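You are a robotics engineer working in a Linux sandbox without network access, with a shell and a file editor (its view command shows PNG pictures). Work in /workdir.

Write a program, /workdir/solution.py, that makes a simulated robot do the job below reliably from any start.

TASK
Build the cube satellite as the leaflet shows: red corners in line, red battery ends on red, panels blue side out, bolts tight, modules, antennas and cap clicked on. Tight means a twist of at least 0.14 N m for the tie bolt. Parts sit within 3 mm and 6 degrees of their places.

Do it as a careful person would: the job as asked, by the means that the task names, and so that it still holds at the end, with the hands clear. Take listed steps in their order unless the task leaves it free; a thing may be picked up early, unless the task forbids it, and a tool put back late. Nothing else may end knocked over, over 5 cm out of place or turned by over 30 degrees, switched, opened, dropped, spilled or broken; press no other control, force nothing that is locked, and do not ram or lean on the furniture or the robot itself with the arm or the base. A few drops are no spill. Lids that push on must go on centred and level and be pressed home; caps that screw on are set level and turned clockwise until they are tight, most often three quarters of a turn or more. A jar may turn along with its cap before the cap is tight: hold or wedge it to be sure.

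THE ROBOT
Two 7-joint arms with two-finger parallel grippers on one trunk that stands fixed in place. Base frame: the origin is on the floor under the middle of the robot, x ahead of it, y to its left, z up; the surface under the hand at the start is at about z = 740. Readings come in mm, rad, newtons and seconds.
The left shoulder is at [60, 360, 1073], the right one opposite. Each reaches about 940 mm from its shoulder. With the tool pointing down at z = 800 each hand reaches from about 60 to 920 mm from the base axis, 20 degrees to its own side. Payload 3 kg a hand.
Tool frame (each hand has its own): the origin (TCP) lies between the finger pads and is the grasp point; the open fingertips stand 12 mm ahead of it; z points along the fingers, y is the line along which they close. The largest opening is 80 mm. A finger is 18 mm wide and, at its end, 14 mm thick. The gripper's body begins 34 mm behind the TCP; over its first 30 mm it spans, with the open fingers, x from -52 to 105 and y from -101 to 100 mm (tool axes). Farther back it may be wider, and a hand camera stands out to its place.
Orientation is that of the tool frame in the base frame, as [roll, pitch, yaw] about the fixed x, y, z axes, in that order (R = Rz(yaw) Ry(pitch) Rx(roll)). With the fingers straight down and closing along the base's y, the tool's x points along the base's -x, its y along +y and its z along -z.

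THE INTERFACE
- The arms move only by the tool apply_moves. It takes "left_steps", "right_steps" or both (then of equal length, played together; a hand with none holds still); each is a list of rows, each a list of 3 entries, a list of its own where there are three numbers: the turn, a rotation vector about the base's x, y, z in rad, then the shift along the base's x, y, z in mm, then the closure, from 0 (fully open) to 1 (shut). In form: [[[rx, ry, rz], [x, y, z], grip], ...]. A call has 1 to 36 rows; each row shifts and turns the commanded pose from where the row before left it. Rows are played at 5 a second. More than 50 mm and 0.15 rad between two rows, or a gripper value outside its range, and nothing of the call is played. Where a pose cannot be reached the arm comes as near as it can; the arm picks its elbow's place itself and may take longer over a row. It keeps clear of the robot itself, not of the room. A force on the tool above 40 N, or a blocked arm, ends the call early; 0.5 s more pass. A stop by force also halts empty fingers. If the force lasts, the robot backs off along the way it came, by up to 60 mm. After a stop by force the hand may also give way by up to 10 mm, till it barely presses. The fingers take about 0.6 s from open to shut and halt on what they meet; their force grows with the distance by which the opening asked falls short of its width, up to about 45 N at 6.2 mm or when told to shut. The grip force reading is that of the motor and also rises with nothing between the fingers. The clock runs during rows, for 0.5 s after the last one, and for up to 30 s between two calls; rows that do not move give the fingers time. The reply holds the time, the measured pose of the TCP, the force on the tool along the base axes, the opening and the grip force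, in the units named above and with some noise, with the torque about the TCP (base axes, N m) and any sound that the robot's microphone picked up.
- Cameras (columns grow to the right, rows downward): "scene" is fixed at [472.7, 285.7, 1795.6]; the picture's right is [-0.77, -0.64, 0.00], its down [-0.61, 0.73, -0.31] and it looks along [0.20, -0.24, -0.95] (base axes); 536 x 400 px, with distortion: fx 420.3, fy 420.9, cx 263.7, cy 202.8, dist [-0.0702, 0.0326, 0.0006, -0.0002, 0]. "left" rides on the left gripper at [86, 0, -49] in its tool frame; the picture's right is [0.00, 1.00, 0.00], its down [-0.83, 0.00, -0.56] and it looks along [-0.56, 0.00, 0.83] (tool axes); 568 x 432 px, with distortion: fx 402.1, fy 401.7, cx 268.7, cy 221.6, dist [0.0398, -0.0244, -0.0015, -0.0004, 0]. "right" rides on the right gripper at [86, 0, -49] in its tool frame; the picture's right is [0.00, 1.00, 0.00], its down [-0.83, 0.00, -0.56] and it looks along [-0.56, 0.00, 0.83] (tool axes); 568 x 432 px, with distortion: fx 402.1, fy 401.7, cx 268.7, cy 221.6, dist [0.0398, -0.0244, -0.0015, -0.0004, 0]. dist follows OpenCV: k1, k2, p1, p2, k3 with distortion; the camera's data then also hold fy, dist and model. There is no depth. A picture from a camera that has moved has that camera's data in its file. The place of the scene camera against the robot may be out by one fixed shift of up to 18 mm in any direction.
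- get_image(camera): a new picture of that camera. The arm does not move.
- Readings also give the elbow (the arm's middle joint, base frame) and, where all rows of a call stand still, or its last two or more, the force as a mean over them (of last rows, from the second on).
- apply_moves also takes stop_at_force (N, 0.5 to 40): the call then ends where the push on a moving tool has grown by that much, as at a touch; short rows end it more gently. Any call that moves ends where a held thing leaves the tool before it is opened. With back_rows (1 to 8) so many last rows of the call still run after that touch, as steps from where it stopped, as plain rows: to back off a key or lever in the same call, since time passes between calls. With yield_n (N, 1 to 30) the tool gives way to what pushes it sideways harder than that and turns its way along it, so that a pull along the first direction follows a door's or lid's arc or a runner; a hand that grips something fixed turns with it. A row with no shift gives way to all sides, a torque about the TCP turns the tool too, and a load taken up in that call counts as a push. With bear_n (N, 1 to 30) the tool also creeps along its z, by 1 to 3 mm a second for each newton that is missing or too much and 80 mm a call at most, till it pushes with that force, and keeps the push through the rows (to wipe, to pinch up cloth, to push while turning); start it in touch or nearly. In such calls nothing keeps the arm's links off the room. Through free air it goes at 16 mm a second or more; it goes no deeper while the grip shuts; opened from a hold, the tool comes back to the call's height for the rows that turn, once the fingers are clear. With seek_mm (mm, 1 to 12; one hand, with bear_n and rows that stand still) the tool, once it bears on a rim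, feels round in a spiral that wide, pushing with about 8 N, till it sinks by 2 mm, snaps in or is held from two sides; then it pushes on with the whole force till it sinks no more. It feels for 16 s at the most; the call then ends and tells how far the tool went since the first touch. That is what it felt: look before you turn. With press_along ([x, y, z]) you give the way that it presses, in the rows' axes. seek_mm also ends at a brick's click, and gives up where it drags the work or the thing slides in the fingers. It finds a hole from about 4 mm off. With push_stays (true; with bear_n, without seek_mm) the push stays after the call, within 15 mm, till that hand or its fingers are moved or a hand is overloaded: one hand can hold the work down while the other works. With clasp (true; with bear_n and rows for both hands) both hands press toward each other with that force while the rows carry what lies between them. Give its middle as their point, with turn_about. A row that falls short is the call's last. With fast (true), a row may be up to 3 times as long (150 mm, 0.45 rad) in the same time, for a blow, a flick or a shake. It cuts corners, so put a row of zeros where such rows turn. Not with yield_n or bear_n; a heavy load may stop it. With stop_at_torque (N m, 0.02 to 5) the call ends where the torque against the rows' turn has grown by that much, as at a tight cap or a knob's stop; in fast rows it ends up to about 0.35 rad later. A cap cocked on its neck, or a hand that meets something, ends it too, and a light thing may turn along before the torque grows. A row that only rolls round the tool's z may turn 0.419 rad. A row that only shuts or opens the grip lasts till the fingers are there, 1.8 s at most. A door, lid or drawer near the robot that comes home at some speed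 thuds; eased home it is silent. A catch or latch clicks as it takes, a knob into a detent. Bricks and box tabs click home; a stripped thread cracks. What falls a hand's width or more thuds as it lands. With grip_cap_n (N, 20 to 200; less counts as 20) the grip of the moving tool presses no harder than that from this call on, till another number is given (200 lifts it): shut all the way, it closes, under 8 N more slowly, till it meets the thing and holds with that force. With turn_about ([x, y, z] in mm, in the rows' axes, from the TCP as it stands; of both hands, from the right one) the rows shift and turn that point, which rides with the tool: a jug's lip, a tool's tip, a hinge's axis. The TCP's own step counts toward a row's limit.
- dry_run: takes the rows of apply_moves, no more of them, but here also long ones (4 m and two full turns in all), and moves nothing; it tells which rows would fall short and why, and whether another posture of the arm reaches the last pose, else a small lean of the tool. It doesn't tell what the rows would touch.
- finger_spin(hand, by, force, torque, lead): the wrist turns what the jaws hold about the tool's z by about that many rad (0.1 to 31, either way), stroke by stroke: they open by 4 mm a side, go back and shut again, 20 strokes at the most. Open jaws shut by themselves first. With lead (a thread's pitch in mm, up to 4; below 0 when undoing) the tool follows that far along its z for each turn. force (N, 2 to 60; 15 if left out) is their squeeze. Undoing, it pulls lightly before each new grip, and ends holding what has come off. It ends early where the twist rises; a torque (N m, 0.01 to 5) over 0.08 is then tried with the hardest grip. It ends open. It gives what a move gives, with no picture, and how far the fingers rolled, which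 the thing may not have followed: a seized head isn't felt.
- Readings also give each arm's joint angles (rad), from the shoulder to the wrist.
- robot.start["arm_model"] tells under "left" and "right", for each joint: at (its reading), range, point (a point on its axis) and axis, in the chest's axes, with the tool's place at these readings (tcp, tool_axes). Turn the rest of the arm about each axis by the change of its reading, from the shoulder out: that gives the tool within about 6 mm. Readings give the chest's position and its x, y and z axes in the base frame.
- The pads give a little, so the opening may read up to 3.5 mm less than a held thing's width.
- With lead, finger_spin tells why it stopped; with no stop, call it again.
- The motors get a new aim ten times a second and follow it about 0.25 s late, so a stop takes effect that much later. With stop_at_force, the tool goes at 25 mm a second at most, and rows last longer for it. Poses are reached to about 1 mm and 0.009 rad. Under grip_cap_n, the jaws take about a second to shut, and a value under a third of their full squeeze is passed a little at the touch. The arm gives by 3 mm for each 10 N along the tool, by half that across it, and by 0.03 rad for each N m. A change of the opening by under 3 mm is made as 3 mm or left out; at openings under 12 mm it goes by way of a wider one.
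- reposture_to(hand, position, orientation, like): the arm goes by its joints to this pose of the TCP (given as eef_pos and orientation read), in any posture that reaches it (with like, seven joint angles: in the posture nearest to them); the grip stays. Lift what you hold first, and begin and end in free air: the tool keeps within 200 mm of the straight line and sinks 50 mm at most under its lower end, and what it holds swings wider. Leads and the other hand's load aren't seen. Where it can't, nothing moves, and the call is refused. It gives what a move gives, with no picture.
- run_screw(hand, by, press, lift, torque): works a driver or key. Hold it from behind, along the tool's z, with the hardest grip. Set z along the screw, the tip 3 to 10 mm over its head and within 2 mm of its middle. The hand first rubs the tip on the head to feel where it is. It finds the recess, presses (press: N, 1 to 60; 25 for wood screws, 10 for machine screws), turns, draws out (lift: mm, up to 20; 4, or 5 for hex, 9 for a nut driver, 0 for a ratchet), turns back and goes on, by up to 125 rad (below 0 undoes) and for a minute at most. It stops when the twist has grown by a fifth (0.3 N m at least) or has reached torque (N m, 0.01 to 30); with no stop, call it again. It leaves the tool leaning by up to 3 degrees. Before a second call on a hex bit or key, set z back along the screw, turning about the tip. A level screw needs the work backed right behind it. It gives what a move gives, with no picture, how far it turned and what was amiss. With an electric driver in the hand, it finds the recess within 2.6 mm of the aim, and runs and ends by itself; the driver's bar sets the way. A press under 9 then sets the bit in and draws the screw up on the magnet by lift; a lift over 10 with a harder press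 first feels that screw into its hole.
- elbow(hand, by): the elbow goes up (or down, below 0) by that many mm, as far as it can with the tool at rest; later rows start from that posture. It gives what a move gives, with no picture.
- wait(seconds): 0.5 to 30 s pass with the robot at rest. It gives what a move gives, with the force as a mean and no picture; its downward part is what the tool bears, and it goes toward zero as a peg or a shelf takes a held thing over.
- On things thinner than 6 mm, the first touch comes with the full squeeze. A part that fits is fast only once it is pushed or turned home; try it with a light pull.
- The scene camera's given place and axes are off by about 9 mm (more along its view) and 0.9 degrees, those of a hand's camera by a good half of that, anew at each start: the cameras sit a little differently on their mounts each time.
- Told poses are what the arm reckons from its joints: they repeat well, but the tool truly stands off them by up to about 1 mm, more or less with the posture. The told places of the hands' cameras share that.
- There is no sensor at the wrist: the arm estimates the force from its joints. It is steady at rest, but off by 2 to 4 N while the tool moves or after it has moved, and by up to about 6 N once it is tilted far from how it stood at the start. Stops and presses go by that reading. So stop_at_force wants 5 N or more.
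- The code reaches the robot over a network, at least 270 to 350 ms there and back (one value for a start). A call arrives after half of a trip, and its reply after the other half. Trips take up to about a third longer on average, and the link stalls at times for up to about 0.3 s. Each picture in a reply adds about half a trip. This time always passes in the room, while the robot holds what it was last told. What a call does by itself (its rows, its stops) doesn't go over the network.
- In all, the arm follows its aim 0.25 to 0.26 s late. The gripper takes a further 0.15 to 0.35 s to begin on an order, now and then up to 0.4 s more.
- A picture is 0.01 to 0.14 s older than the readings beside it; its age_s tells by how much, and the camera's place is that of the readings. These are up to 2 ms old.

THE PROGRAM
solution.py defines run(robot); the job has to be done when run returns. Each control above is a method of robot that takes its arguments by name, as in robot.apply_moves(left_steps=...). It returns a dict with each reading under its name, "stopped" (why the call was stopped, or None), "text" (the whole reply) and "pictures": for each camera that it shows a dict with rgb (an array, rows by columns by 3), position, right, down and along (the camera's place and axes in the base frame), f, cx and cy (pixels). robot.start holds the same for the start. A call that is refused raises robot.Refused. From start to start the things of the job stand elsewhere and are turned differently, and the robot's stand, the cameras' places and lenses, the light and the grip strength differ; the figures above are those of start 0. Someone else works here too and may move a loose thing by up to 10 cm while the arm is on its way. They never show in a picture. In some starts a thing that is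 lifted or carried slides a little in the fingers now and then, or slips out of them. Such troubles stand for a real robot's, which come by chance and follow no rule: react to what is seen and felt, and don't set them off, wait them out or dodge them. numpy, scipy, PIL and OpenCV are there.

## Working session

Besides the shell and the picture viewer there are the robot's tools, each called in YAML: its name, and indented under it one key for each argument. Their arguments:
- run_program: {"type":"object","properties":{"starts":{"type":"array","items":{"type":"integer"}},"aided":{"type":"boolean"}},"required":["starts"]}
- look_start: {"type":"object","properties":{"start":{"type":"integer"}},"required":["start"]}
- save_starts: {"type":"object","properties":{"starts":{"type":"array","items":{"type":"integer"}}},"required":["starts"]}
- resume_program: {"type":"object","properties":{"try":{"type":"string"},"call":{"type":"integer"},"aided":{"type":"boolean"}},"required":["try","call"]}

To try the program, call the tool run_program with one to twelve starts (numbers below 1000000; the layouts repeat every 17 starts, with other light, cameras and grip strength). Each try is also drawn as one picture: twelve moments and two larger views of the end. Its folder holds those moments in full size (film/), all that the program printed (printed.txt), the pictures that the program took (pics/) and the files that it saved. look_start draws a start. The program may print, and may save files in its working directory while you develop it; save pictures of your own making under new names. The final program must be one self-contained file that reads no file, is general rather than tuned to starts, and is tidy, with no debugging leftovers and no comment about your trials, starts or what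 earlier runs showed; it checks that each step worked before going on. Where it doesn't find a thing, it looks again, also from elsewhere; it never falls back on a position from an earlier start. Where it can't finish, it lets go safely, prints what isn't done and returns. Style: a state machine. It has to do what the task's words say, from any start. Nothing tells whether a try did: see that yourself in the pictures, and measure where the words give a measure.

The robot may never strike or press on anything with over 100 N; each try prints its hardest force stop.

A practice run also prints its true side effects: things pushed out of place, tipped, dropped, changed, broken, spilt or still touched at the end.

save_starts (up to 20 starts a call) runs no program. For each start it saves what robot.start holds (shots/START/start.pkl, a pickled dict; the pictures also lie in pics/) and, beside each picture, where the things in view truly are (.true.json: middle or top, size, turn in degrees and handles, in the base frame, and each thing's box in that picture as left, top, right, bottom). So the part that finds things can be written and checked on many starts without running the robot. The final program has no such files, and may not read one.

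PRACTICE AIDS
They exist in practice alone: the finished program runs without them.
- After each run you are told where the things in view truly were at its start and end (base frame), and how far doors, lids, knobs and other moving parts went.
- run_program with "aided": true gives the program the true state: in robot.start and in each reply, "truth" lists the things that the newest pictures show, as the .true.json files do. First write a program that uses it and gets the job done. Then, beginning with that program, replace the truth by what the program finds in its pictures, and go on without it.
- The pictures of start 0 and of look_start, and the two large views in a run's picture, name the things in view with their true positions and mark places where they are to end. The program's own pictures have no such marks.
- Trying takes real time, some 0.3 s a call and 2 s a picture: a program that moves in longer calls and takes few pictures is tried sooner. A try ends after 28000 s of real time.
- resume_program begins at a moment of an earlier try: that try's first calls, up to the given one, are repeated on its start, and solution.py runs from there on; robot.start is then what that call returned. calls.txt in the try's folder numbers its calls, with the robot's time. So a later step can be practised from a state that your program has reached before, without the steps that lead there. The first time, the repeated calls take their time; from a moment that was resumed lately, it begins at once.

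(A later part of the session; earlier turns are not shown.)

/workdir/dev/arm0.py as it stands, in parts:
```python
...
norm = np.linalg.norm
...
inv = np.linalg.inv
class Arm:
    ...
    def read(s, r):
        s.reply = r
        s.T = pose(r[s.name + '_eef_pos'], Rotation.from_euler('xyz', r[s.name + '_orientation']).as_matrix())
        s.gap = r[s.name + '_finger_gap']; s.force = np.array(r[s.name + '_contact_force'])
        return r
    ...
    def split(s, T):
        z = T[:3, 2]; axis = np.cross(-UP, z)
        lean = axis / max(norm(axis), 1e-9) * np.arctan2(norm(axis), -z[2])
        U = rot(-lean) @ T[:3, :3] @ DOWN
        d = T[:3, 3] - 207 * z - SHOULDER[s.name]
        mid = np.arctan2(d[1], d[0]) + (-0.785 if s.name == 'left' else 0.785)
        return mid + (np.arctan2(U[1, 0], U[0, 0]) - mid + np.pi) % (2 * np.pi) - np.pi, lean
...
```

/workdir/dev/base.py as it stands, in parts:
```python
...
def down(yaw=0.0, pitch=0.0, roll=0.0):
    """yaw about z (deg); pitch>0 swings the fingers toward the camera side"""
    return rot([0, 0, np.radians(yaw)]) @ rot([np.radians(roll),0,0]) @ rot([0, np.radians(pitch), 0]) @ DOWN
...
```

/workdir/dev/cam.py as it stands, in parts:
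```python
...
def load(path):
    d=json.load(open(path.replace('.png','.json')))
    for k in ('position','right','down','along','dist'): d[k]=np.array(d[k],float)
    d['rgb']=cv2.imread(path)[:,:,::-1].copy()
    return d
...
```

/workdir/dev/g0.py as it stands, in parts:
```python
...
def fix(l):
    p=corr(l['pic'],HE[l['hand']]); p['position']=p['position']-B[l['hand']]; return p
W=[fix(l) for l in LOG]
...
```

View /workdir/tmp/m.png

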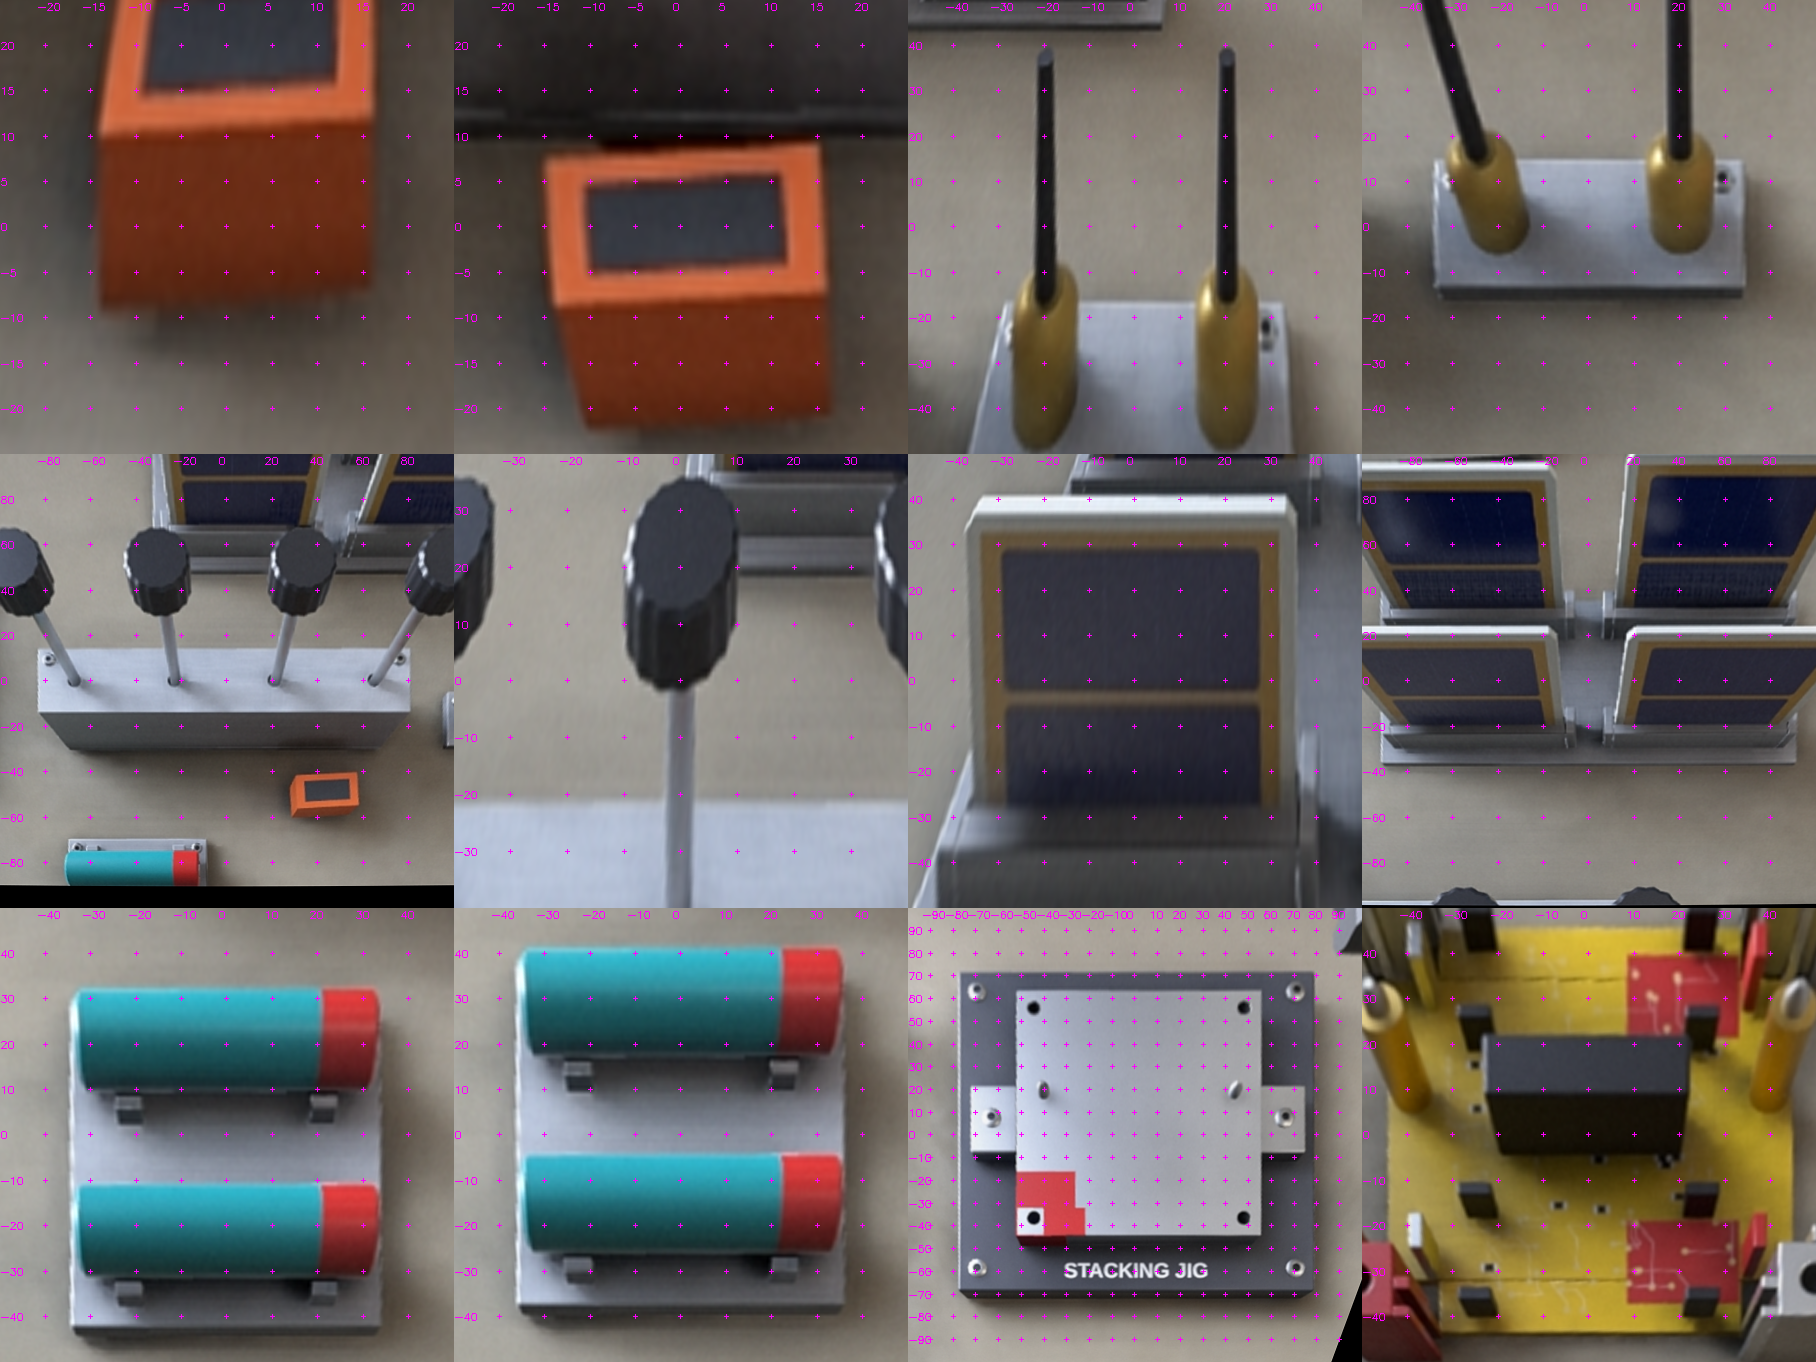

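```bash
mkdir -p /workdir/src && cd /workdir/src && cat > a_geometry.py <<'E'
"""Builds the cube satellite of the leaflet with two arms and their cameras.

Every thing is a shape of boxes and cylinders. The shapes are fitted to the
pictures, on the table and in the fingers, and grips and ways are planned
against them. The state machine at the end takes each part through
find, pick, carry, set, secure and check. Lengths are in mm.
"""
import functools
import itertools
from collections import namedtuple

import cv2
import numpy as np
from numpy.linalg import inv, norm
from scipy.spatial.transform import Rotation

# ---------------------------------------------------------------- geometry

X, Y, UP = np.eye(3)
TABLE = 740.0


def turn(vector):
    return Rotation.from_rotvec(vector).as_matrix()


def turn_of(matrix):
    return Rotation.from_matrix(matrix).as_rotvec()


def pose(point=(0, 0, 0), axes=np.eye(3)):
    result = np.eye(4)
    result[:3, :3], result[:3, 3] = axes, point
    return result


def at(x=0.0, y=0.0, z=0.0, yaw=0.0, pitch=0.0, roll=0.0):
    """A pose from a place and three angles in degrees."""
    angles = Rotation.from_euler('xyz', (roll, pitch, yaw), degrees=True)
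    return pose((x, y, z), angles.as_matrix())


def tool(x=0.0, y=0.0, z=0.0, yaw=0.0, lean=0.0):
    """Fingers down. Yaw 0 has the camera behind; a lean raises the camera."""
    return at(x, y, z, yaw, 180 + lean)


def shifted(where, by):
    return pose(where[:3, 3] + by, where[:3, :3])


def placed(where, points):
    return np.asarray(points) @ where[:3, :3].T + where[:3, 3]


def unit(vectors):
    return vectors / (norm(vectors, axis=-1, keepdims=True) + 1e-9)


def nudged(where, twist, frame):
    """The pose after a small shift and turn given in another frame."""
    return frame @ pose(twist[:3], turn(twist[3:])) @ inv(frame) @ where


def apart(a, b):
    """Distance and angle in degrees between two poses."""
    return (norm(a[:3, 3] - b[:3, 3]),
            np.degrees(norm(turn_of(a[:3, :3].T @ b[:3, :3]))))


def tilt_of(where):
    return np.degrees(np.arccos(np.clip(where[2, 2], -1, 1)))


def yaw_of(where):
    return np.degrees(np.arctan2(where[1, 0], where[0, 0]))


E
cat > b_shapes.py <<'E'
# ------------------------------------------------------------------ shapes

Solid = namedtuple('Solid', 'middle half is_round colour')
PAINT = 0.3


def box(x, y, z, colour='grey'):
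    """Each size is a pair of bounds, or one number for plus and minus it."""
    bounds = np.array([(-s, s) if np.isscalar(s) else sorted(s) for s in (x, y, z)])
    return Solid(bounds.mean(1), (bounds[:, 1] - bounds[:, 0]) / 2, False, colour)


def rod(x, y, radius, z, colour='grey'):
    return box((x - radius, x + radius), (y - radius, y + radius), z, colour)._replace(is_round=True)


def coat(level):
    """The bounds of paint on a face."""
    return level - np.sign(level) * PAINT, level + np.sign(level) * 0.02


def moved(solids, by):
    return [solid._replace(middle=solid.middle + by) for solid in solids]


def spread(half, spacing):
    count = max(1, round(2 * half / spacing))
    return (2 * np.arange(count) + 1 - count) * half / count


def edges_of(solid, spacing):
    """Yields point, direction, the two faces' normals and a sideways radius."""
    middle, half = solid.middle, solid.half
    if solid.is_round:
        for angle in spread(np.pi, min(0.7, spacing / half[0])):
            out = np.array([np.cos(angle), np.sin(angle), 0])
            for end in (UP, -UP):
                yield middle + out * half[0] + end * half[2], np.cross(UP, out), end, out, 0
        for z, side in itertools.product(spread(half[2], spacing), (1, -1)):
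            if half[2] > 1:
                yield middle + UP * z, UP, X, -X, side * half[0]
        return
    for k, a, b in itertools.product(range(3), (1, -1), (1, -1)):
        along, one, other = np.roll(np.eye(3), -k, axis=0)
        for s in spread(half[k], spacing) if half[k] > 0.9 else ():
            yield middle + along * s + (a * one + b * other) * half, along, a * one, b * other, 0


def faces_of(solid, spacing):
    """Yields point and normal."""
    middle, half = solid.middle, solid.half
    if solid.is_round:
        for angle, z in itertools.product(spread(np.pi, min(1, spacing / half[0])),
                                          spread(half[2], spacing)):
            out = np.array([np.cos(angle), np.sin(angle), 0])
            if half[2] > 1:
                yield middle + out * half[0] + UP * z, out
    for k, sign in itertools.product([2] if solid.is_round else range(3), (1, -1)):
        out, one, other = np.roll(np.eye(3), -k, axis=0)
        for a, b in itertools.product(spread(half @ one, spacing), spread(half @ other, spacing)):
            fits = np.hypot(a, b) < 0.85 * half[0] if solid.is_round else True
            if fits and min(half @ one, half @ other) > 0.7:
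                yield middle + sign * out * half + a * one + b * other, sign * out


class Body:
    """Solids that rays can meet."""

    def __init__(self, solids):
        self.solids = solids
        self.middle, self.half, self.is_round, self.colour = map(np.array, zip(*solids))
        low, high = (self.middle - self.half).min(0), (self.middle + self.half).max(0)
        self.centre, self.radius = (low + high) / 2, norm(high - low) / 2

    def first_hit(self, origins, rays, grow=0.0):
        """For each ray, at how many of its lengths its line enters a solid."""
        rays = np.atleast_2d(rays) + 1e-7
        origins = np.atleast_2d(origins)
        half = np.maximum(self.half + np.reshape(grow, (-1, 1)), 0)
        start = [origins[:, k, None] - self.middle[:, k] for k in range(3)]
        near, far = -np.inf, np.inf
        for k in range(3):
            middle, width = -start[k] / rays[:, k, None], half[:, k] / abs(rays[:, k, None])
            near, far = np.maximum(near, middle - width), np.minimum(far, middle + width)
        k = self.is_round
        if k.any():
            x, y, dx, dy = start[0][:, k], start[1][:, k], rays[:, :1], rays[:, 1:2]
            a, b = dx * dx + dy * dy, x * dx + y * dy
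            root = np.sqrt(np.maximum(b * b - a * (x * x + y * y - half[k, 0] ** 2), 0))
            near[:, k] = np.maximum(near[:, k], (-b - root) / a)
            far[:, k] = np.minimum(far[:, k], (-b + root) / a)
        return np.where(near < far, near, np.inf).min(1)

    def colour_at(self, points):
        """The colour of the last solid around each point; '' in the air."""
        offset = abs(points[:, None] - self.middle)
        inside = (offset < self.half).all(2)
        inside &= ~self.is_round | (norm(offset[..., :2], axis=2) < self.half[:, 0])
        last = len(self.solids) - 1 - inside[:, ::-1].argmax(1)
        return np.where(inside.any(1), self.colour[last], '')


class Shape(Body):
    """A body with points along its edges and on its faces.

    A search starts from patches of the key colour, of about the given area,
    that show at one of the anchors.
    """

    def __init__(self, solids, spacing, key=None, area=0, anchors=((0, 0, 0),)):
        super().__init__(solids)
        self.key, self.area, self.anchors = key, area, np.array(anchors, float)
        rows = [row for solid in solids for row in edges_of(solid, spacing)]
        point, along, one, other, side = map(np.array, zip(*rows))
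        air, left, right, core = (self.colour_at(point + 0.1 * (a * one + b * other))
                                  for a, b in ((1, 1), (1, -1), (-1, 1), (-1, -1)))
        smooth = ((air == left) & (right == core)) | ((air == right) & (left == core))
        keep = ((air == '') & ~smooth) | (side != 0)
        self.edge, self.along, self.side = point[keep], along[keep], side[keep]
        self.flanks = one[keep], other[keep]
        rows = [row for solid in solids for row in faces_of(solid, 1.6 * spacing)]
        point, normal = map(np.array, zip(*rows))
        keep = self.colour_at(point + 0.1 * normal) == ''
        self.skin = np.vstack([self.edge[self.side == 0], point[keep]])
        colour = self.colour_at(point - 0.1 * normal)
        keep &= np.isin(colour, list(HUES) + ['dark'])
        self.face, self.normal, self.face_colour = point[keep], normal[keep], colour[keep]

    def outline(self, where, eye):
        """Edge points and their directions as seen from eye."""
        points, along = placed(where, self.edge), self.along @ where[:3, :3].T
        return points + self.side[:, None] * unit(np.cross(along, eye - points)), along


# Hue in degrees, its tolerance and the least saturation of each colour.
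HUES = {'red': (357, 13, 0.35), 'orange': (19, 10, 0.5), 'yellow': (45, 15, 0.4),
        'green': (140, 28, 0.27), 'teal': (184, 17, 0.35), 'blue': (219, 16, 0.42),
        'purple': (268, 21, 0.3)}
CORNERS = [(1, 1), (1, -1), (-1, -1), (-1, 1)]
STOREY, SLOT, HOLE, PEG = 28.0, 46.4, 43.0, 37.0


def plate(height):
    """The square plate with four holes and a red corner, as on the jig and the top."""
    red = [box(x, y, (0, height + 0.02), 'red') for x, y in (
        ((-50.02, -39), (22, 39)), ((-39, -24), (26, 50.02)))]
    holes = [rod(HOLE * a, HOLE * b, 2.75, coat(height), 'dark') for a, b in CORNERS]
    return [box(50, 50, (0, height))] + red + holes


def deck(colour):
    solids = [box(44.5, 36, (0, 2), colour), box(36, 44.5, (0, 2), colour)]
    for a, b in CORNERS:
        paint = 'red' if (a, b) == (-1, 1) else 'grey'
        solids += [box((36 * a, 50 * a), (36 * b, 50 * b), (0, STOREY), paint),
                   rod(HOLE * a, HOLE * b, 2.85, coat(STOREY), 'dark')]
        for low, high in ((48, 50), (42.5, 44.7)):
            solids += [box((33 * a, 36 * a), (low * b, high * b), (0, STOREY), paint),
                       box((low * a, high * a), (33 * b, 36 * b), (0, STOREY), paint)]
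    for y in (39, -39):
        solids += [rod(8, y, 4.5, (2, STOREY), 'brass'), rod(8, y, 2, (STOREY, 32))]
    return solids


def battery_deck():
    solids = deck('yellow') + [box(5.9, 20, (2, 24), 'dark')]
    for a in (1, -1):
        solids += [box((20.5 * a, 38.5 * a), (-33, -9), coat(2), 'red'),
                   box((24 * a, 35 * a), (-35.5, -33.5), (2, 16), 'red'),
                   box((24 * a, 35 * a), (33.5, 35.5), (2, 16))]
        solids += [box((x * a - 1, x * a + 1), (y - 3, y + 3), (2, 11), 'dark')
                   for x in (19.3, 39.7) for y in (24, -24)]
    return Shape(solids, 4, 'yellow', 5000)


def socket_deck(colour):
    rim = [box((-37.35, -34.6), 18.35, (2, 9)), box((-17.4, -14.65), 18.35, (2, 9)),
           box((-37.35, -14.65), (15.6, 18.35), (2, 9)), box((-37.35, -14.65), (-18.35, -15.6), (2, 9))]
    return Shape(deck(colour) + rim + [box((2, 22), 18, (2, 23))], 4, colour, 5000)


def module(colour):
    solids = [box(8, 15, (0, 20.3), colour), box(5, 11, (20, 20.6), 'dark')]
    return Shape(solids, 2, colour, 700, [(0, 0, 10)])


BOLT_SOLIDS = [rod(0, 0, 2.5, (0, 100)), rod(0, 0, 9.7, (100, 112), 'dark')]
ANTENNA_SOLIDS = [rod(0, 0, 6.5, (0, 24), 'yellow'), rod(0, 0, 2, (24, 78), 'dark')]
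PANEL_SOLIDS = [box(1.1, 35.3, (3, 80)), box(1.1, 32.3, (0, 83)),
                box(coat(-1.1), 32, (4, 79), 'gold'),
                box(coat(-1.12), 28, (8, 40), 'dark'), box(coat(-1.12), 28, (43, 75), 'dark')]
BOLT_SLOTS = [at(0, y, 4) for y in (66, 22, -22, -66)]
ANTENNA_SLOTS = [at(0, y, 4) for y in (20, -20)]
PANEL_SLOTS = [at(x, y, 4) for x in (-24.5, 24.5) for y in (46, -46)]
CELL_SLOTS = [at(x, 0, 15, roll=90) for x in (-21, 21)]


class Catalogue:
    """The shapes of the parts and their holders."""

    def __init__(self):
        self.jig = Shape(
            [box(70, 78, (-22, -12), 'dark'), box(14, 68, (-12, -3))] + moved(plate(12), -12 * UP),
            4, 'red', 500, [(-34, 35, 0)])
        self.yellow = battery_deck()
        self.green, self.blue = socket_deck('green'), socket_deck('blue')
        self.top = Shape(
            plate(6) + [rod(0, 0, 11.8, (6, 21), 'dark')]
            + [rod(x, 0, 3, (6, 14), 'yellow') for x in (PEG, -PEG)]
            + [rod(8, y, 2.75, coat(6), 'dark') for y in (39, -39)], 3, 'red', 500, [(-34, 35, 6)])
        self.orange, self.purple = module('orange'), module('purple')
        self.cell = Shape([rod(0, 0, 9, (-32.2, 20), 'teal'), rod(0, 0, 9, (20, 31.5), 'red')],
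                          2.5, 'teal', 950, [(0, 0, -6)])
        self.cap = Shape([rod(0, 0, 14.5, (0, 16), 'red')], 2, 'red', 850, [(0, 0, 8)])
        self.bolt = Shape(BOLT_SOLIDS, 2.5, 'dark', 400, [(0, 0, 106)])
        self.antenna = Shape(ANTENNA_SOLIDS, 2, 'yellow', 250, [(0, 0, 12)])
        self.panel = Shape(PANEL_SOLIDS, 3, 'dark', 3000, [(0, 0, 41.5)])
        self.cradle = Shape([box(38, 36, (0, 4))] + [
            box((x - 1.5, x + 1.5), (y - 2.5, y + 2.5), (4, 12))
            for x in (-32, -10, 10, 32) for y in (21, -21)], 4)
        self.bolt_block = Shape([box(14, 82, (0, 44))], 5)
        self.antenna_stand = Shape([box(14, 34, (0, 4))], 3)
        self.panel_rack = Shape([box(38, 91, (0, 4))] + [
            solid for slot in PANEL_SLOTS for solid in moved(
                [box(4.6, 40, (0, 16)), box(1.6, 36.5, coat(16), 'dark')], slot[:3, 3])], 5)


E
cat > c_vision.py <<'E'
# ------------------------------------------------------------------ vision

MOUNT = pose((86, 0, -49), np.array([[0, 1, 0], [-0.8269, 0, -0.5624], [-0.5624, 0, 0.8269]]).T)
Fit = namedtuple('Fit', 'pose edges colour count')
NO_FIT = Fit(None, 0.0, 0.0, 0)

# How freely a fit may shift (mm) and turn (rad) a thing along its frame's axes.
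STANDING = (20, 20, 0.7, 0.002, 0.002, 0.5)
LOOSE = (20, 20, 10, 0.2, 0.2, 0.5)


def merit(fit):
    return fit.edges + 0.5 * fit.colour if fit.count >= 20 else 0.0


@functools.lru_cache(maxsize=64)
def fingers(gap):
    """Both fingers at this opening, in the tool's frame."""
    steps = ((0, 14, (5, 12)), (0, 18, (-5, 5)), (1, 22, (-14, -5)), (3, 27, (-34, -14)))
    return Body([box(8.9, (side * (gap / 2 + inner), side * (gap / 2 + outer)), z)
                 for side in (1, -1) for inner, outer, z in steps])


def ramp(values, middle, width):
    return np.clip((values - middle) / width + 0.5, 0, 1)


class Picture:
    """A hand camera's picture without distortion and colour cast."""

    def __init__(self, raw, hand, mount, gain, gap):
        self.hand, self.fingers = hand, fingers(round(gap))
        self.focal = np.array([raw['f'], raw.get('fy', raw['f'])])
        self.centre = np.array([raw['cx'], raw['cy']])
        self.size = np.array(raw['rgb'].shape[1::-1])
        lens = np.diag([*self.focal, 1])
        lens[:2, 2] = self.centre
        maps = cv2.initUndistortRectifyMap(lens, np.array(raw.get('dist', np.zeros(5)), float), None,
                                           lens, tuple(map(int, self.size)), cv2.CV_32FC1)
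        self.valid = ((maps[0] > 3) & (maps[0] < self.size[0] - 4)
                      & (maps[1] > 3) & (maps[1] < self.size[1] - 4))
        rgb = cv2.remap(np.float32(raw['rgb']), *maps, cv2.INTER_CUBIC, borderMode=cv2.BORDER_REPLICATE)
        rgb = np.maximum(rgb, 0) * np.float32(gain)
        self.rgb = cv2.GaussianBlur(rgb / max(60, float(np.median(rgb[::8, ::8]))), (0, 0), 0.6)
        self.maps = {}
        self.mount_on(mount)

    def mount_on(self, mount):
        self.camera = self.hand @ mount
        self.eye, self.axes = self.camera[:3, 3], self.camera[:3, :3]

    def project(self, points):
        local = (points - self.eye) @ self.axes
        depth = np.maximum(local[..., 2:], 1)
        return local[..., :2] / depth * self.focal + self.centre, depth[..., 0]

    def ray(self, pixel):
        return self.axes @ np.append((pixel - self.centre) / self.focal, 1)

    def sample(self, image, pixels):
        """The nearest values of an image, 0 outside the picture."""
        u = np.clip(pixels[..., 0] + 0.5, 0, self.size[0] - 1).astype(int)
        v = np.clip(pixels[..., 1] + 0.5, 0, self.size[1] - 1).astype(int)
        return image[v, u] * self.valid[v, u]

    def sees(self, points, scene):
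        """Which points lie in the picture with nothing of the scene before them."""
        shown = self.sample(self.valid, self.project(points)[0])
        for body, where, grow in [(self.fingers, self.hand, 1.2)] + [(*s, -0.15) for s in scene]:
            back = inv(where)
            eye, rays = placed(back, self.eye), (points - self.eye) @ where[:3, :3]
            test = shown & (norm(np.cross(unit(rays), body.centre - eye), axis=1) < body.radius + 2)
            if test.any():
                reach = 1 - 0.8 / norm(rays[test], axis=1)
                shown[test] = body.first_hit(eye, rays[test], grow) > reach
        return shown

    @functools.cached_property
    def hsv(self):
        return cv2.split(cv2.cvtColor(self.rgb, cv2.COLOR_RGB2HSV))

    def colour(self, name):
        """How much each pixel is of that colour, from 0 to 1."""
        if name not in self.maps:
            hue, saturation, value = self.hsv
            if name == 'dark':
                self.maps[name] = 1 - ramp(value, 0.62, 0.2)
            else:
                middle, width, least = HUES[name]
                self.maps[name] = (ramp(saturation, least, 0.15) * ramp(value, 0.12, 0.08)
                                   * (1 - ramp(abs((hue - middle + 180) % 360 - 180), width, 6)))
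        return self.maps[name]

    def flow(self, blur):
        """The smoothed direction of the edges, as the cosine and sine of twice their angle."""
        if blur not in self.maps:
            root = np.sqrt(self.rgb)
            gx, gy = cv2.Sobel(root, -1, 1, 0, scale=1 / 8), cv2.Sobel(root, -1, 0, 1, scale=1 / 8)
            xx, yy, xy = (cv2.transform(m, np.ones((1, 3))) for m in (gx * gx, gy * gy, gx * gy))
            weight = max(1, 0.6 * blur) / (xx + yy + 0.03 ** 2)
            self.maps[blur] = [cv2.GaussianBlur(m * weight, (0, 0), blur) for m in (yy - xx, -2 * xy)]
        return self.maps[blur]

    def patches(self, colour):
        """Middle and area in pixels of each patch of a colour."""
        mask = np.uint8(self.colour(colour) > 0.5)
        if colour == 'dark':
            mask = cv2.morphologyEx(mask, cv2.MORPH_OPEN, np.ones((7, 7), np.uint8))
        else:
            mask = cv2.morphologyEx(mask, cv2.MORPH_CLOSE, np.ones((7, 7), np.uint8))
        _, _, stats, middles = cv2.connectedComponentsWithStats(mask)
        return list(zip(middles[1:], stats[1:, cv2.CC_STAT_AREA]))


class Edges:
    """The picture's edges that lie across a shape's visible edge points."""

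    def __init__(self, picture, shape, where, scene, reach):
        points, along = shape.outline(where, picture.eye)
        shown = picture.sees(points, [(shape, where)] + scene)
        shown &= norm(np.cross(unit(points - picture.eye), along), axis=1) > 0.2
        self.points, along = points[shown], along[shown]
        pixels, depth = picture.project(self.points)
        tangent = unit(picture.project(self.points + 0.2 * along)[0] - pixels)
        normal = tangent[:, ::-1] * (-1, 1)
        # Pixels along the normal for each mm that a point moves.
        self.gain = np.c_[normal * picture.focal, -(normal * (pixels - picture.centre)).sum(1)]
        self.gain = self.gain / depth[:, None] @ picture.axes.T
        steps = np.arange(-reach - 1, reach + 1.1, 0.5)
        self.strength = self.offset = np.zeros((len(pixels), len(steps) - 4))
        if not len(pixels):
            return
        profile = 0
        for side in (-1.5, 0, 1.5):
            grid = np.float32((pixels + side * tangent)[:, None] + normal[:, None] * steps[:, None])
            profile += cv2.remap(picture.rgb, grid[..., 0], grid[..., 1], cv2.INTER_CUBIC,
                                 borderMode=cv2.BORDER_REPLICATE) / 3
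        slope = norm(profile[:, 2:] - profile[:, :-2], axis=2)
        before, here, after = slope[:, :-2], slope[:, 1:-1], slope[:, 2:]
        contrast = here / (0.4 + profile[:, 2:-2].mean(2))
        self.strength = np.sqrt(contrast) * ((here > before) & (here >= after) & (contrast > 0.03))
        self.offset = steps[2:-2] + 0.25 * (before - after) / np.minimum(before - 2 * here + after, -1e-9)

    def misses(self, shift, width):
        """Distance to the likeliest edge once the points have shifted, and its weight."""
        miss = self.offset - shift[:, None]
        best = (self.strength / (1 + (miss / width) ** 2)).argmax(1)
        rows = np.arange(len(best))
        miss, strength = miss[rows, best], self.strength[rows, best]
        return miss * (strength > 0), np.minimum(strength / 0.3, 1) / (1 + (miss / width) ** 2) ** 2

    def slopes(self, frame):
        """Pixels for each shift along and turn about the frame's axes."""
        axes = frame[:3, :3]
        return np.c_[self.gain @ axes, np.cross(self.points - frame[:3, 3], self.gain) @ axes]

    def matched(self):
        return ((self.strength > 0) & (abs(self.offset) < 1)).any(1)


def solve(edges, slopes, so_far, freedom, widths):
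    """The step that best lays the points on the edges, held back by freedom."""
    stiffness = 4 / np.square(freedom)
    step = np.zeros(len(freedom))
    for width in widths:
        matrix, vector = np.diag(stiffness), -stiffness * (so_far + step)
        for some, slope in zip(edges, slopes):
            miss, weight = some.misses(slope @ step, width)
            matrix += slope.T * weight @ slope
            vector += slope.T @ (weight * miss)
        step += np.linalg.solve(matrix, vector)
    return step


def judge(pictures, shape, where, scene):
    """How well the edges and the colours of a shape at this pose show in the pictures."""
    matched, shares = [], {}
    points, normals = placed(where, shape.face), shape.normal @ where[:3, :3].T
    for picture in pictures:
        matched.extend(Edges(picture, shape, where, scene, 2).matched())
        shown = (unit(picture.eye - points) * normals).sum(1) > 0.2
        shown[shown] = picture.sees(points[shown], [(shape, where)] + scene)
        pixels = picture.project(points)[0]
        for name in set(shape.face_colour[shown]):
            shares.setdefault(name, []).extend(
                picture.sample(picture.colour(name), pixels[shown & (shape.face_colour == name)]))
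    shares = [np.mean(values) for values in shares.values() if len(values) >= 4]
    return Fit(where, np.mean(matched or [0]), np.mean(shares or [0.5]), len(matched))


def refine(pictures, shape, where, scene, freedom, frame=None, reaches=(7, 4, 2), prior=None):
    """Fits a shape to the edges near a pose. The freedom counts from prior, in frame."""
    prior = where if prior is None else prior
    frame = pose(prior[:3, 3]) if frame is None else frame
    local = inv(frame) @ where @ inv(prior) @ frame
    twist = np.r_[local[:3, 3], turn_of(local[:3, :3])]
    for reach in reaches:
        edges = [Edges(picture, shape, where, scene, reach) for picture in pictures]
        pivot = shifted(frame, frame[:3, :3] @ twist[:3])
        twist += solve(edges, [some.slopes(pivot) for some in edges], twist, freedom,
                       np.geomspace(0.7 * reach, max(0.7, 0.25 * reach), 4))
        where = nudged(prior, twist, frame)
    return judge(pictures, shape, where, scene)


def rough_scores(picture, shape, poses, blur):
    """A quick measure of agreement for many poses at once."""
    local = np.float32(inv(picture.camera) @ poses)
    axes, origin = local[:, :3, :3].transpose(0, 2, 1), local[:, None, :3, 3]
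    eye = -(axes @ origin.transpose(0, 2, 1))[..., 0]

    def facing(points, normals):
        return eye @ normals.T > (points * normals).sum(1)

    def flatten(points):
        return points[..., :2] / np.maximum(points[..., 2:], 1)

    some = np.linspace(0, len(shape.edge) - 1, min(len(shape.edge), 220)).astype(int)
    points, along = np.float32(shape.edge[some]) @ axes + origin, np.float32(shape.along[some]) @ axes
    rounded = shape.side[some] != 0
    points[:, rounded] += shape.side[some][rounded, None] * unit(
        np.cross(along[:, rounded], points[:, rounded]))
    shown = facing(shape.edge[some], shape.flanks[0][some]) | facing(shape.edge[some], shape.flanks[1][some])
    flat = flatten(points)
    du, dv = (along[..., k] - flat[..., k] * along[..., 2] for k in (0, 1))
    cosine, sine = (picture.sample(m, flat * picture.focal + picture.centre) for m in picture.flow(blur))
    agreement = (cosine * (du * du - dv * dv) + sine * 2 * du * dv) / (du * du + dv * dv + 1e-6)
    score = (agreement * shown).sum(1) / (shown.sum(1) + 1)
    names = set(shape.face_colour)
    for name in names:
        some = np.flatnonzero(shape.face_colour == name)
        some = some[np.linspace(0, len(some) - 1, min(len(some), 50)).astype(int)]
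        pixels = flatten(np.float32(shape.face[some]) @ axes + origin) * picture.focal + picture.centre
        shown = facing(shape.face[some], shape.normal[some])
        share = (picture.sample(picture.colour(name), pixels) * shown).sum(1) + 0.5
        score += 0.7 * share / (shown.sum(1) + 1) / len(names)
    return score


def best_guesses(pictures, shape, poses, spread_by, frame=None, keep=3):
    """Scatters poses around the best ones, ever closer, and returns a few different ones."""
    random = np.random.default_rng(0)
    for blur, scale, count in ((5, 1, 12), (5, 0.6, 8), (2, 0.3, 6), (2, 0, keep)):
        scores = sum(rough_scores(picture, shape, poses, blur) for picture in pictures)
        probes = shape.edge[::len(shape.edge) // 8]
        marks = probes @ poses[:, :3, :3].transpose(0, 2, 1) + poses[:, None, :3, 3]
        best = []
        while len(best) < count and np.isfinite(scores).any():
            index = scores.argmax()
            best.append(poses[index])
            scores[norm(marks - marks[index], axis=2).mean(1) < 0.1 * shape.radius] = -np.inf
        poses = np.repeat(best, 40, axis=0)
        twists = random.normal(size=(len(poses), 6)) * spread_by * scale
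        twists[::40] = 0
        if frame is not None:
            twists = twists @ np.kron(np.eye(2), frame[:3, :3].T)
        pivots = poses[:, :3, :3] @ shape.centre + poses[:, :3, 3] if frame is None else frame[:3, 3]
        turns = turn(twists[:, 3:])
        poses[:, :3, :3] = turns @ poses[:, :3, :3]
        poses[:, :3, 3] = (turns @ (poses[:, :3, 3] - pivots)[..., None])[..., 0] + pivots + twists[:, :3]
    return best


def search(pictures, shape, rests, scene, rises=(0,), tilted=False):
    """Fits of a shape to each fitting patch of its key colour, the best first.

    rests are the poses in which it may lie on the table, but for place and yaw.
    """
    fits, tried = [], []
    spread_by = np.array([0.07 * shape.radius + 1.5] * 2 + [0, 0, 0, 0.09])
    if tilted:
        spread_by[2:5] = 3, 0.15, 0.15
    yaws = np.array([at(yaw=yaw) for yaw in range(0, 360, 10)])
    for picture in pictures:
        for pixel, area in picture.patches(shape.key):
            ray, poses = picture.ray(pixel), []
            for rest, anchor, rise in itertools.product(rests, shape.anchors, rises):
                depth = (TABLE + rise + placed(rest, anchor)[2] - picture.eye[2]) / min(ray[2], -1e-3)
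                if 40 < depth < 700 and 0.2 < area * depth ** 2 / picture.focal.prod() / shape.area < 3:
                    spot = picture.eye + depth * ray
                    turned = yaws @ rest
                    turned[:, :3, 3] = spot - turned[:, :3, :3] @ anchor
                    poses.extend(turned)
            if not poses or any(norm(spot - other) < 8 for other in tried):
                continue
            tried.append(spot)
            guesses = best_guesses(pictures, shape, np.array(poses), spread_by)
            freedom = LOOSE if tilted else (20, 20, 3, 0.01, 0.01, 0.5)
            fits.append(max((refine(pictures, shape, guess, scene, freedom) for guess in guesses), key=merit))
    return sorted(fits, key=merit, reverse=True)


def calibrate(pictures, shape, mount, where, seen_at):
    """The camera's true mount and a standing shape's pose, from several views of it."""
    freedom = np.array([8, 8, 8, 0.03, 0.03, 0.03, 30, 30, 1, 0.001, 0.001, 0.5])
    twist, first_mount, first_where = np.zeros(12), mount, where
    for reach in (0, 0, 3, 2, 2):
        edges, slopes = [], []
        for picture, local in zip(pictures, seen_at):
            picture.mount_on(mount)
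            some = Edges(picture, shape, where if reach else picture.camera @ local, [], reach or 2)
            if not reach:
                # Keep the edges of this view's own fit, however far the common pose is from it.
                common = placed(where @ inv(picture.camera @ local), some.points)
                some.offset = some.offset - ((common - some.points) * some.gain).sum(1, keepdims=True)
                some.strength = some.strength * some.matched_before
            edges.append(some)
            slopes.append(np.c_[-some.slopes(picture.camera), some.slopes(pose(where[:3, 3]))])
        twist += solve(edges, slopes, twist, freedom, (1.5, 1, 0.7) if reach else (100, 10, 3))
        mount = first_mount @ pose(twist[:3], turn(twist[3:6]))
        where = nudged(first_where, twist[6:], pose(first_where[:3, 3]))
    for picture in pictures:
        picture.mount_on(mount)
    return mount, where


E
python - <<'E'
import re
s=open('/workdir/src/c_vision.py').read()
s=s.replace("                some.strength = some.strength * some.matched_before\n","")
open('/workdir/src/c_vision.py','w').write(s)
E
cd /workdir && cat > dev/t.py <<'E'
import pickle,glob,json,time,sys,os
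for f in sorted(glob.glob('/workdir/src/[a-y]_*.py')): exec(compile(open(f).read(),f,'exec'))
np.set_printoptions(precision=2,suppress=True,linewidth=200)
def told(raw): return pose(raw['position'],np.array([raw['right'],raw['down'],raw['along']]).T)
def gain_of(raw):
    m=np.median(raw['rgb'][::4,::4].reshape(-1,3),axis=0); g=np.array([1,.97,.91])/m; return g/g.mean()
def mk(raw,gap=80,mount=MOUNT,off=0,gain=None):
    return Picture(raw,shifted(told(raw)@inv(MOUNT),-np.array(off)*np.ones(3)),mount,gain_of(raw) if gain is None else gain,gap)
def over(p,items,scene=[],z=3,pad=15,label='',size=None):
    pts=[];ok=[]
    for sh,T in items:
        e=Edges(p,sh,T,scene,2); pts.append(p.project(e.points)[0]); ok.append(e.matched())
    uv=np.vstack(pts); ok=np.concatenate(ok)
    if len(uv)==0 or pad>500: lo,hi=np.array([0,0]),p.size
    else: lo=np.clip(uv.min(0)-pad,0,None).astype(int); hi=np.minimum(uv.max(0)+pad,p.size).astype(int)
    if size: z=size/max(hi-lo)
    im=cv2.resize(np.uint8(np.clip(p.rgb*150,0,255))[lo[1]:hi[1],lo[0]:hi[0]],None,fx=z,fy=z,interpolation=cv2.INTER_CUBIC)
    for q,o in zip((uv-lo+.5)*z-.5,ok): cv2.circle(im,(int(round(q[0])),int(round(q[1]))),1,(0,255,0) if o else (255,0,255),-1)
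    im=np.ascontiguousarray(im[::-1,::-1]); cv2.putText(im,label,(3,12),0,0.45,(255,255,0),1); return im
def show(ims,cols,path='/workdir/tmp/m.png'):
    h=max(i.shape[0] for i in ims); w=max(i.shape[1] for i in ims)
    ims=[np.pad(i,((0,h-i.shape[0]),(0,w-i.shape[1]),(0,0))) for i in ims]
    while len(ims)%cols: ims.append(np.zeros_like(ims[0]))
    cv2.imwrite(path,np.vstack([np.hstack(ims[i:i+cols]) for i in range(0,len(ims),cols)])[:,:,::-1])
def fs(f): return 'none' if f.pose is None else '%s yaw %.1f tilt %.1f e %.2f c %.2f n %d'%(f.pose[:3,3],yaw_of(f.pose),tilt_of(f.pose),f.edges,f.colour,f.count)
E
cat > dev/t1.py <<'E'
exec(open('/workdir/dev/t.py').read())
t=time.time(); C=Catalogue(); print('cat',time.time()-t,{k:(len(v.edge),len(v.face),len(v.skin)) for k,v in vars(C).items()})
LOG=pickle.load(open('/workdir/runs/006_start0/log.pkl','rb'))
OFF=dict(left=(.41,.51,-.1),right=(-.74,-1.16,-.58)); M={}
for h,idx in (('left',range(0,11)),('right',range(61,66))):
    ps=[mk(LOG[i]['pic'],off=OFF[h]) for i in idx]; loc=[];good=[]
    for p in ps:
        t=time.time(); f=search([p],C.jig,[at(z=22)],[]); t=time.time()-t
        if not f: print('none'); continue
        g=refine([p],C.jig,f[0].pose,[],LOOSE); print(len(f),'%.2fs'%t,fs(f[0]),'|',fs(g),'| 2nd %.2f'%(merit(f[1]) if len(f)>1 else 0))
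        if g.edges>.6: loc.append(inv(p.camera)@g.pose); good.append(p); W=f[0].pose
    M[h],J=calibrate(good,C.jig,MOUNT,at(*W[:2,3],762,yaw_of(W)),loc)
    print(h,M[h][:3,3],1000*turn_of(MOUNT[:3,:3].T@M[h][:3,:3]),J[:3,3],yaw_of(J),[round(judge([p],C.jig,J,[]).edges,2) for p in good])
pickle.dump(M,open('/workdir/tmp/M0.pkl','wb'))
E
python dev/t1.py
```

```text
cat 0.28574347496032715 {'jig': (534, 1016, 1950), 'yellow': (1030, 876, 2256), 'green': (856, 707, 2025), 'blue': (856, 707, 2025), 'top': (473, 202, 1537), 'orange': (164, 258, 422), 'purple': (164, 258, 422), 'cell': (144, 248, 340), 'cap': (108, 230, 322), 'bolt': (147, 70, 278), 'antenna': (127, 231, 280), 'panel': (428, 608, 1792), 'cradle': (248, 0, 594), 'bolt_block': (192, 0, 640), 'antenna_stand': (132, 0, 340), 'panel_rack': (528, 76, 1266)}
1 0.10s [769.72  95.47 760.4 ] yaw -0.7 tilt 0.6 e 0.45 c 0.68 n 401 | [769.68  95.51 760.57] yaw -0.7 tilt 0.8 e 0.45 c 0.68 n 401 | 2nd 0.00
3 0.19s [775.47  96.89 753.54] yaw -0.4 tilt 0.7 e 0.78 c 0.76 n 401 | [776.02  96.84 752.36] yaw -0.5 tilt 1.4 e 0.76 c 0.76 n 401 | 2nd 0.57
1 0.10s [771.84  96.11 757.5 ] yaw -0.3 tilt 0.6 e 0.50 c 0.74 n 393 | [772.38  96.68 751.99] yaw -0.4 tilt 1.4 e 0.89 c 0.75 n 395 | 2nd 0.00
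3 0.21s [768.98  94.95 761.85] yaw -1.2 tilt 0.3 e 0.46 c 0.68 n 401 | [770.84  95.67 760.49] yaw -0.5 tilt 0.4 e 0.62 c 0.71 n 401 | 2nd 0.54
1 0.10s [773.16  96.63 758.51] yaw -0.1 tilt 1.2 e 0.57 c 0.55 n 385 | [773.62  98.   757.05] yaw 0.2 tilt 1.2 e 0.64 c 0.56 n 389 | 2nd 0.00
2 0.14s [773.56 100.51 757.65] yaw -0.3 tilt 0.4 e 0.55 c 0.74 n 318 | [772.74 103.72 753.83] yaw -0.2 tilt 0.9 e 0.87 c 0.73 n 393 | 2nd 0.25
1 0.10s [770.04  94.41 757.06] yaw -1.5 tilt 1.2 e 0.46 c 0.68 n 449 | [771.51  93.71 753.14] yaw -0.4 tilt 1.4 e 0.81 c 0.68 n 449 | 2nd 0.00
1 0.10s [767.56  95.   754.33] yaw -0.3 tilt 0.6 e 0.79 c 0.64 n 394 | [767.59  94.95 754.19] yaw -0.3 tilt 0.9 e 0.81 c 0.64 n 394 | 2nd 0.00
1 0.09s [767.16 100.18 756.61] yaw 0.7 tilt 0.7 e 0.46 c 0.70 n 388 | [765.24  98.36 753.76] yaw -0.2 tilt 1.0 e 0.86 c 0.67 n 391 | 2nd 0.00
1 0.11s [769.88 100.59 759.61] yaw -0.0 tilt 0.5 e 0.44 c 0.68 n 395 | [769.23 101.13 757.87] yaw 0.1 tilt 1.2 e 0.53 c 0.69 n 395 | 2nd 0.00
1 0.09s [766.88  98.56 756.84] yaw -1.5 tilt 0.7 e 0.47 c 0.79 n 350 | [767.33  98.59 753.47] yaw -0.3 tilt 0.9 e 0.83 c 0.77 n 351 | 2nd 0.00
left [ 88.08   4.03 -59.4 ] [13.8  -6.98  8.8 ] [769.99  99.28 762.58] -0.8689700622669718 [np.float64(0.68), np.float64(0.93), np.float64(0.69), np.float64(0.86), np.float64(0.81), np.float64(0.81), np.float64(0.86), np.float64(0.85), np.float64(0.77)]
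4 0.23s [769.54  97.46 755.57] yaw 0.5 tilt 0.3 e 0.82 c 0.67 n 407 | [770.54  98.28 753.46] yaw 0.6 tilt 0.9 e 0.81 c 0.67 n 407 | 2nd 0.82
5 0.29s [991.52 162.74 763.63] yaw 93.4 tilt 0.2 e 0.46 c 0.28 n 419 | [984.65 160.48 766.8 ] yaw 93.2 tilt 0.7 e 0.47 c 0.29 n 419 | 2nd 0.60
6 0.34s [763.69  96.78 760.82] yaw 0.1 tilt 0.5 e 0.69 c 0.70 n 401 | [771.56  98.16 754.17] yaw 0.3 tilt 1.0 e 0.76 c 0.75 n 401 | 2nd 0.65
6 0.32s [637.05 436.09 761.18] yaw 85.7 tilt 0.1 e 0.42 c 0.73 n 104 | [637.17 438.96 762.69] yaw 85.5 tilt 2.8 e 0.49 c 0.73 n 103 | 2nd 0.68
3 0.18s [1137.71  103.23  762.69] yaw -3.6 tilt 0.1 e 0.39 c 0.44 n 331 | [1141.95  104.25  758.52] yaw -4.3 tilt 4.2 e 0.36 c 0.41 n 368 | 2nd 0.59
right [ 84.06   0.39 -58.98] [ 8.4  5.3 10.4] [769.74  99.78 761.84] -0.037754176262458396 [np.float64(0.81), np.float64(0.78)]
```

```bash
cd /workdir && cat > dev/t6.py <<'E'
exec(open('/workdir/dev/t.py').read())
C=Catalogue()
LOG=pickle.load(open('/workdir/runs/006_start0/log.pkl','rb'))
OFF=dict(left=(.41,.51,-.1),right=(-.74,-1.16,-.58))
M={}
for h in OFF:
    x=np.load(f'/workdir/dev/he_{h}.npy'); M[h]=MOUNT@pose(x[:3],turn(x[3:6]))
G={h:gain_of(LOG[i]['pic']) for h,i in (('left',0),('right',41))}
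V=[mk(l['pic'],l['gap'],M[l['hand']],OFF[l['hand']],G[l['hand']]) for l in LOG]
def bounds_fit(items,shape,show_min=.15):
    """items: (picture, pose, scene). least squares on each solid's bounds"""
    n=len(shape.solids); A=[];b=[];w=[]
    for p,T,scene in items:
        e=Edges(p,shape,T,scene,4); miss,wt=e.misses(np.zeros(len(e.points)),2.0)
        loc=placed(inv(T),e.points); g=e.gain@T[:3,:3]
        for q,gg,m,ww in zip(loc,g,miss,wt):
            row=np.zeros((n,3,2)); 
            for k in range(n)[::-1]:
                d=q-shape.middle[k]; h=shape.half[k]
                if (abs(d)>h+.03).any(): continue
                if shape.is_round[k]:
                    r=norm(d[:2])
                    if abs(r-h[0])>.03: continue
                    row[k,0,0]=gg[:2]@d[:2]/r
                    if abs(abs(d[2])-h[2])<.01: row[k,2,int(d[2]>0)]=gg[2]
                    break
                on=abs(abs(d)-h)<.01
                if on.sum()<2: continue
                for a in np.flatnonzero(on): row[k,a,int(d[a]>0)]=gg[a]
                break
            A.append(row.ravel()); b.append(m); w.append(ww)
    A,b,w=map(np.array,(A,b,w)); x=np.zeros(A.shape[1])
    for it in range(6):
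        ww=w/(1+((b-A@x)/(2.0 if it<2 else .6))**2); H=A.T*ww@A; x=np.linalg.solve(H+np.eye(len(x))*1.0,A.T@(ww*b))
    x=x.reshape(n,3,2); N=np.diag(H).reshape(n,3,2)
    for k in range(n):
        lo,hi=shape.middle[k]-shape.half[k],shape.middle[k]+shape.half[k]; s=''
        for a in range(3):
            for j,v in enumerate((lo[a],hi[a])):
                if N[k,a,j]>15 and abs(x[k,a,j])>show_min:
                    s+=(' r %.2f>%.2f'%(shape.half[k,0],shape.half[k,0]+x[k,a,j]) if shape.is_round[k] and a==0 else ' %s %.2f>%.2f'%('xyz'[a],v,v+x[k,a,j]))
        if s: print('  ',k,shape.colour[k],shape.middle[k].round(0),s)
E
cat > dev/t2.py <<'E'
exec(open('/workdir/dev/t6.py').read())
ims=[]
for name,idx,T in (('jig',list(range(11))+list(range(61,66)),at(770,100,762)),('yellow',range(11,16),at(623.2,271.6,740,-4.67)),('green',range(16,21),at(648.3,418.7,740,13)),('blue',range(21,26),at(795.4,279.1,740,-8.2)),('top',range(26,31),at(797.2,415,740,-1.3)),('orange',range(36,51),at(688,-165,740,3)),('purple',range(36,46),at(618,-215,740,-23))):
    sh=getattr(C,name); ps=[V[i] for i in idx]
    f=refine(ps,sh,T,[],STANDING,reaches=(4,2,2)); print(name,fs(f),[round(float(judge([p],sh,f.pose,[]).edges),2) for p in ps])
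    bounds_fit([(p,f.pose,[]) for p in ps],sh,.2 if name in('jig','top','orange','purple') else .35)
    if name not in('blue',): ims.append(over(ps[0 if name not in('orange','purple') else 5],[(sh,f.pose)],size=600))
show(ims,3)
E
python dev/t2.py
```

```text
jig [770.11  99.68 762.43] yaw 0.0 tilt 0.1 e 0.72 c 0.60 n 6442 [0.72, 0.78, 0.9, 0.63, 0.82, 0.87, 0.67, 0.66, 0.8, 0.64, 0.86, 0.75, 0.67, 0.6, 0.64, 0.5]
   0 dark [  0.   0. -17.]  x 70.00>69.65 y -78.00>-77.71 y 78.00>77.68 z -22.00>-21.65 z -12.00>-11.18
   1 grey [ 0.  0. -8.]  x -14.00>-13.75 x 14.00>13.77 y -68.00>-69.00 y 68.00>68.89 z -3.00>-3.44
   5 dark [43. 43. -0.]  r 2.75>2.54 z 0.02>-0.41
   6 dark [ 43. -43.  -0.]  r 2.75>2.53 z 0.02>-0.28
   8 dark [-43.  43.  -0.]  r 2.75>2.55 z 0.02>-0.35
yellow [623.2  271.6  740.01] yaw -4.6 tilt 0.0 e 0.67 c 0.84 n 3678 [0.71, 0.68, 0.66, 0.67, 0.66]
   0 yellow [0. 0. 1.]  z 0.00>0.93
   1 yellow [0. 0. 1.]  z 2.00>2.85
   8 grey [ 43. -43.  14.]  x 50.00>49.50
   20 red [-43.  43.  14.]  x -50.00>-49.63
   22 red [-34.  49.  14.]  y 50.00>49.60
   31 red [ 30. -21.   2.]  y -9.00>-8.43 z 2.02>2.99
   37 dark [ 40. -24.   6.]  y -21.00>-20.38
   41 dark [-19.  24.   6.]  x -20.30>-19.87 y 27.00>26.59
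   42 dark [-19. -24.   6.]  x -20.30>-19.85
green [648.26 418.66 739.85] yaw 13.1 tilt 0.1 e 0.83 c 0.87 n 3090 [0.86, 0.89, 0.8, 0.77, 0.85]
   0 green [0. 0. 1.]  z 0.00>1.73
blue [795.39 279.02 740.02] yaw -8.2 tilt 0.0 e 0.81 c 0.85 n 3054 [0.88, 0.82, 0.71, 0.83, 0.81]
   2 grey [43. 43. 14.]  x 50.00>49.64
   22 red [-34.  49.  14.]  y 50.00>49.62
   30 grey [-36.   0.   6.]  x -34.60>-34.23
top [797.23 415.06 740.06] yaw -1.3 tilt 0.0 e 0.87 c 0.85 n 1659 [0.88, 0.88, 0.86, 0.91, 0.81]
   7 dark [ 0.  0. 14.]  z 21.00>20.75
   8 yellow [37.  0. 10.]  z 14.00>13.24
   9 yellow [-37.   0.  10.]  z 14.00>13.21
   10 dark [ 8. 39.  6.]  r 2.75>2.42
   11 dark [  8. -39.   6.]  r 2.75>2.40
orange [ 688.52 -165.28  740.2 ] yaw 3.0 tilt 0.1 e 0.95 c 0.79 n 1815 [0.96, 0.93, 0.95, 0.85, 0.89, 0.99, 0.99, 0.93, 1.0, 0.94, 0.95, 0.95, 0.25, 1.0, 1.0]
   0 orange [ 0.  0. 10.]  z 0.00>0.77
purple [ 618.71 -215.23  740.01] yaw -22.6 tilt 0.0 e 0.92 c 0.62 n 1046 [0.97, 0.98, 0.98, 0.83, 0.0, 1.0, 0.95, 0.95, 0.99, 0.64]
   0 purple [ 0.  0. 10.]  z 0.00>0.69
```

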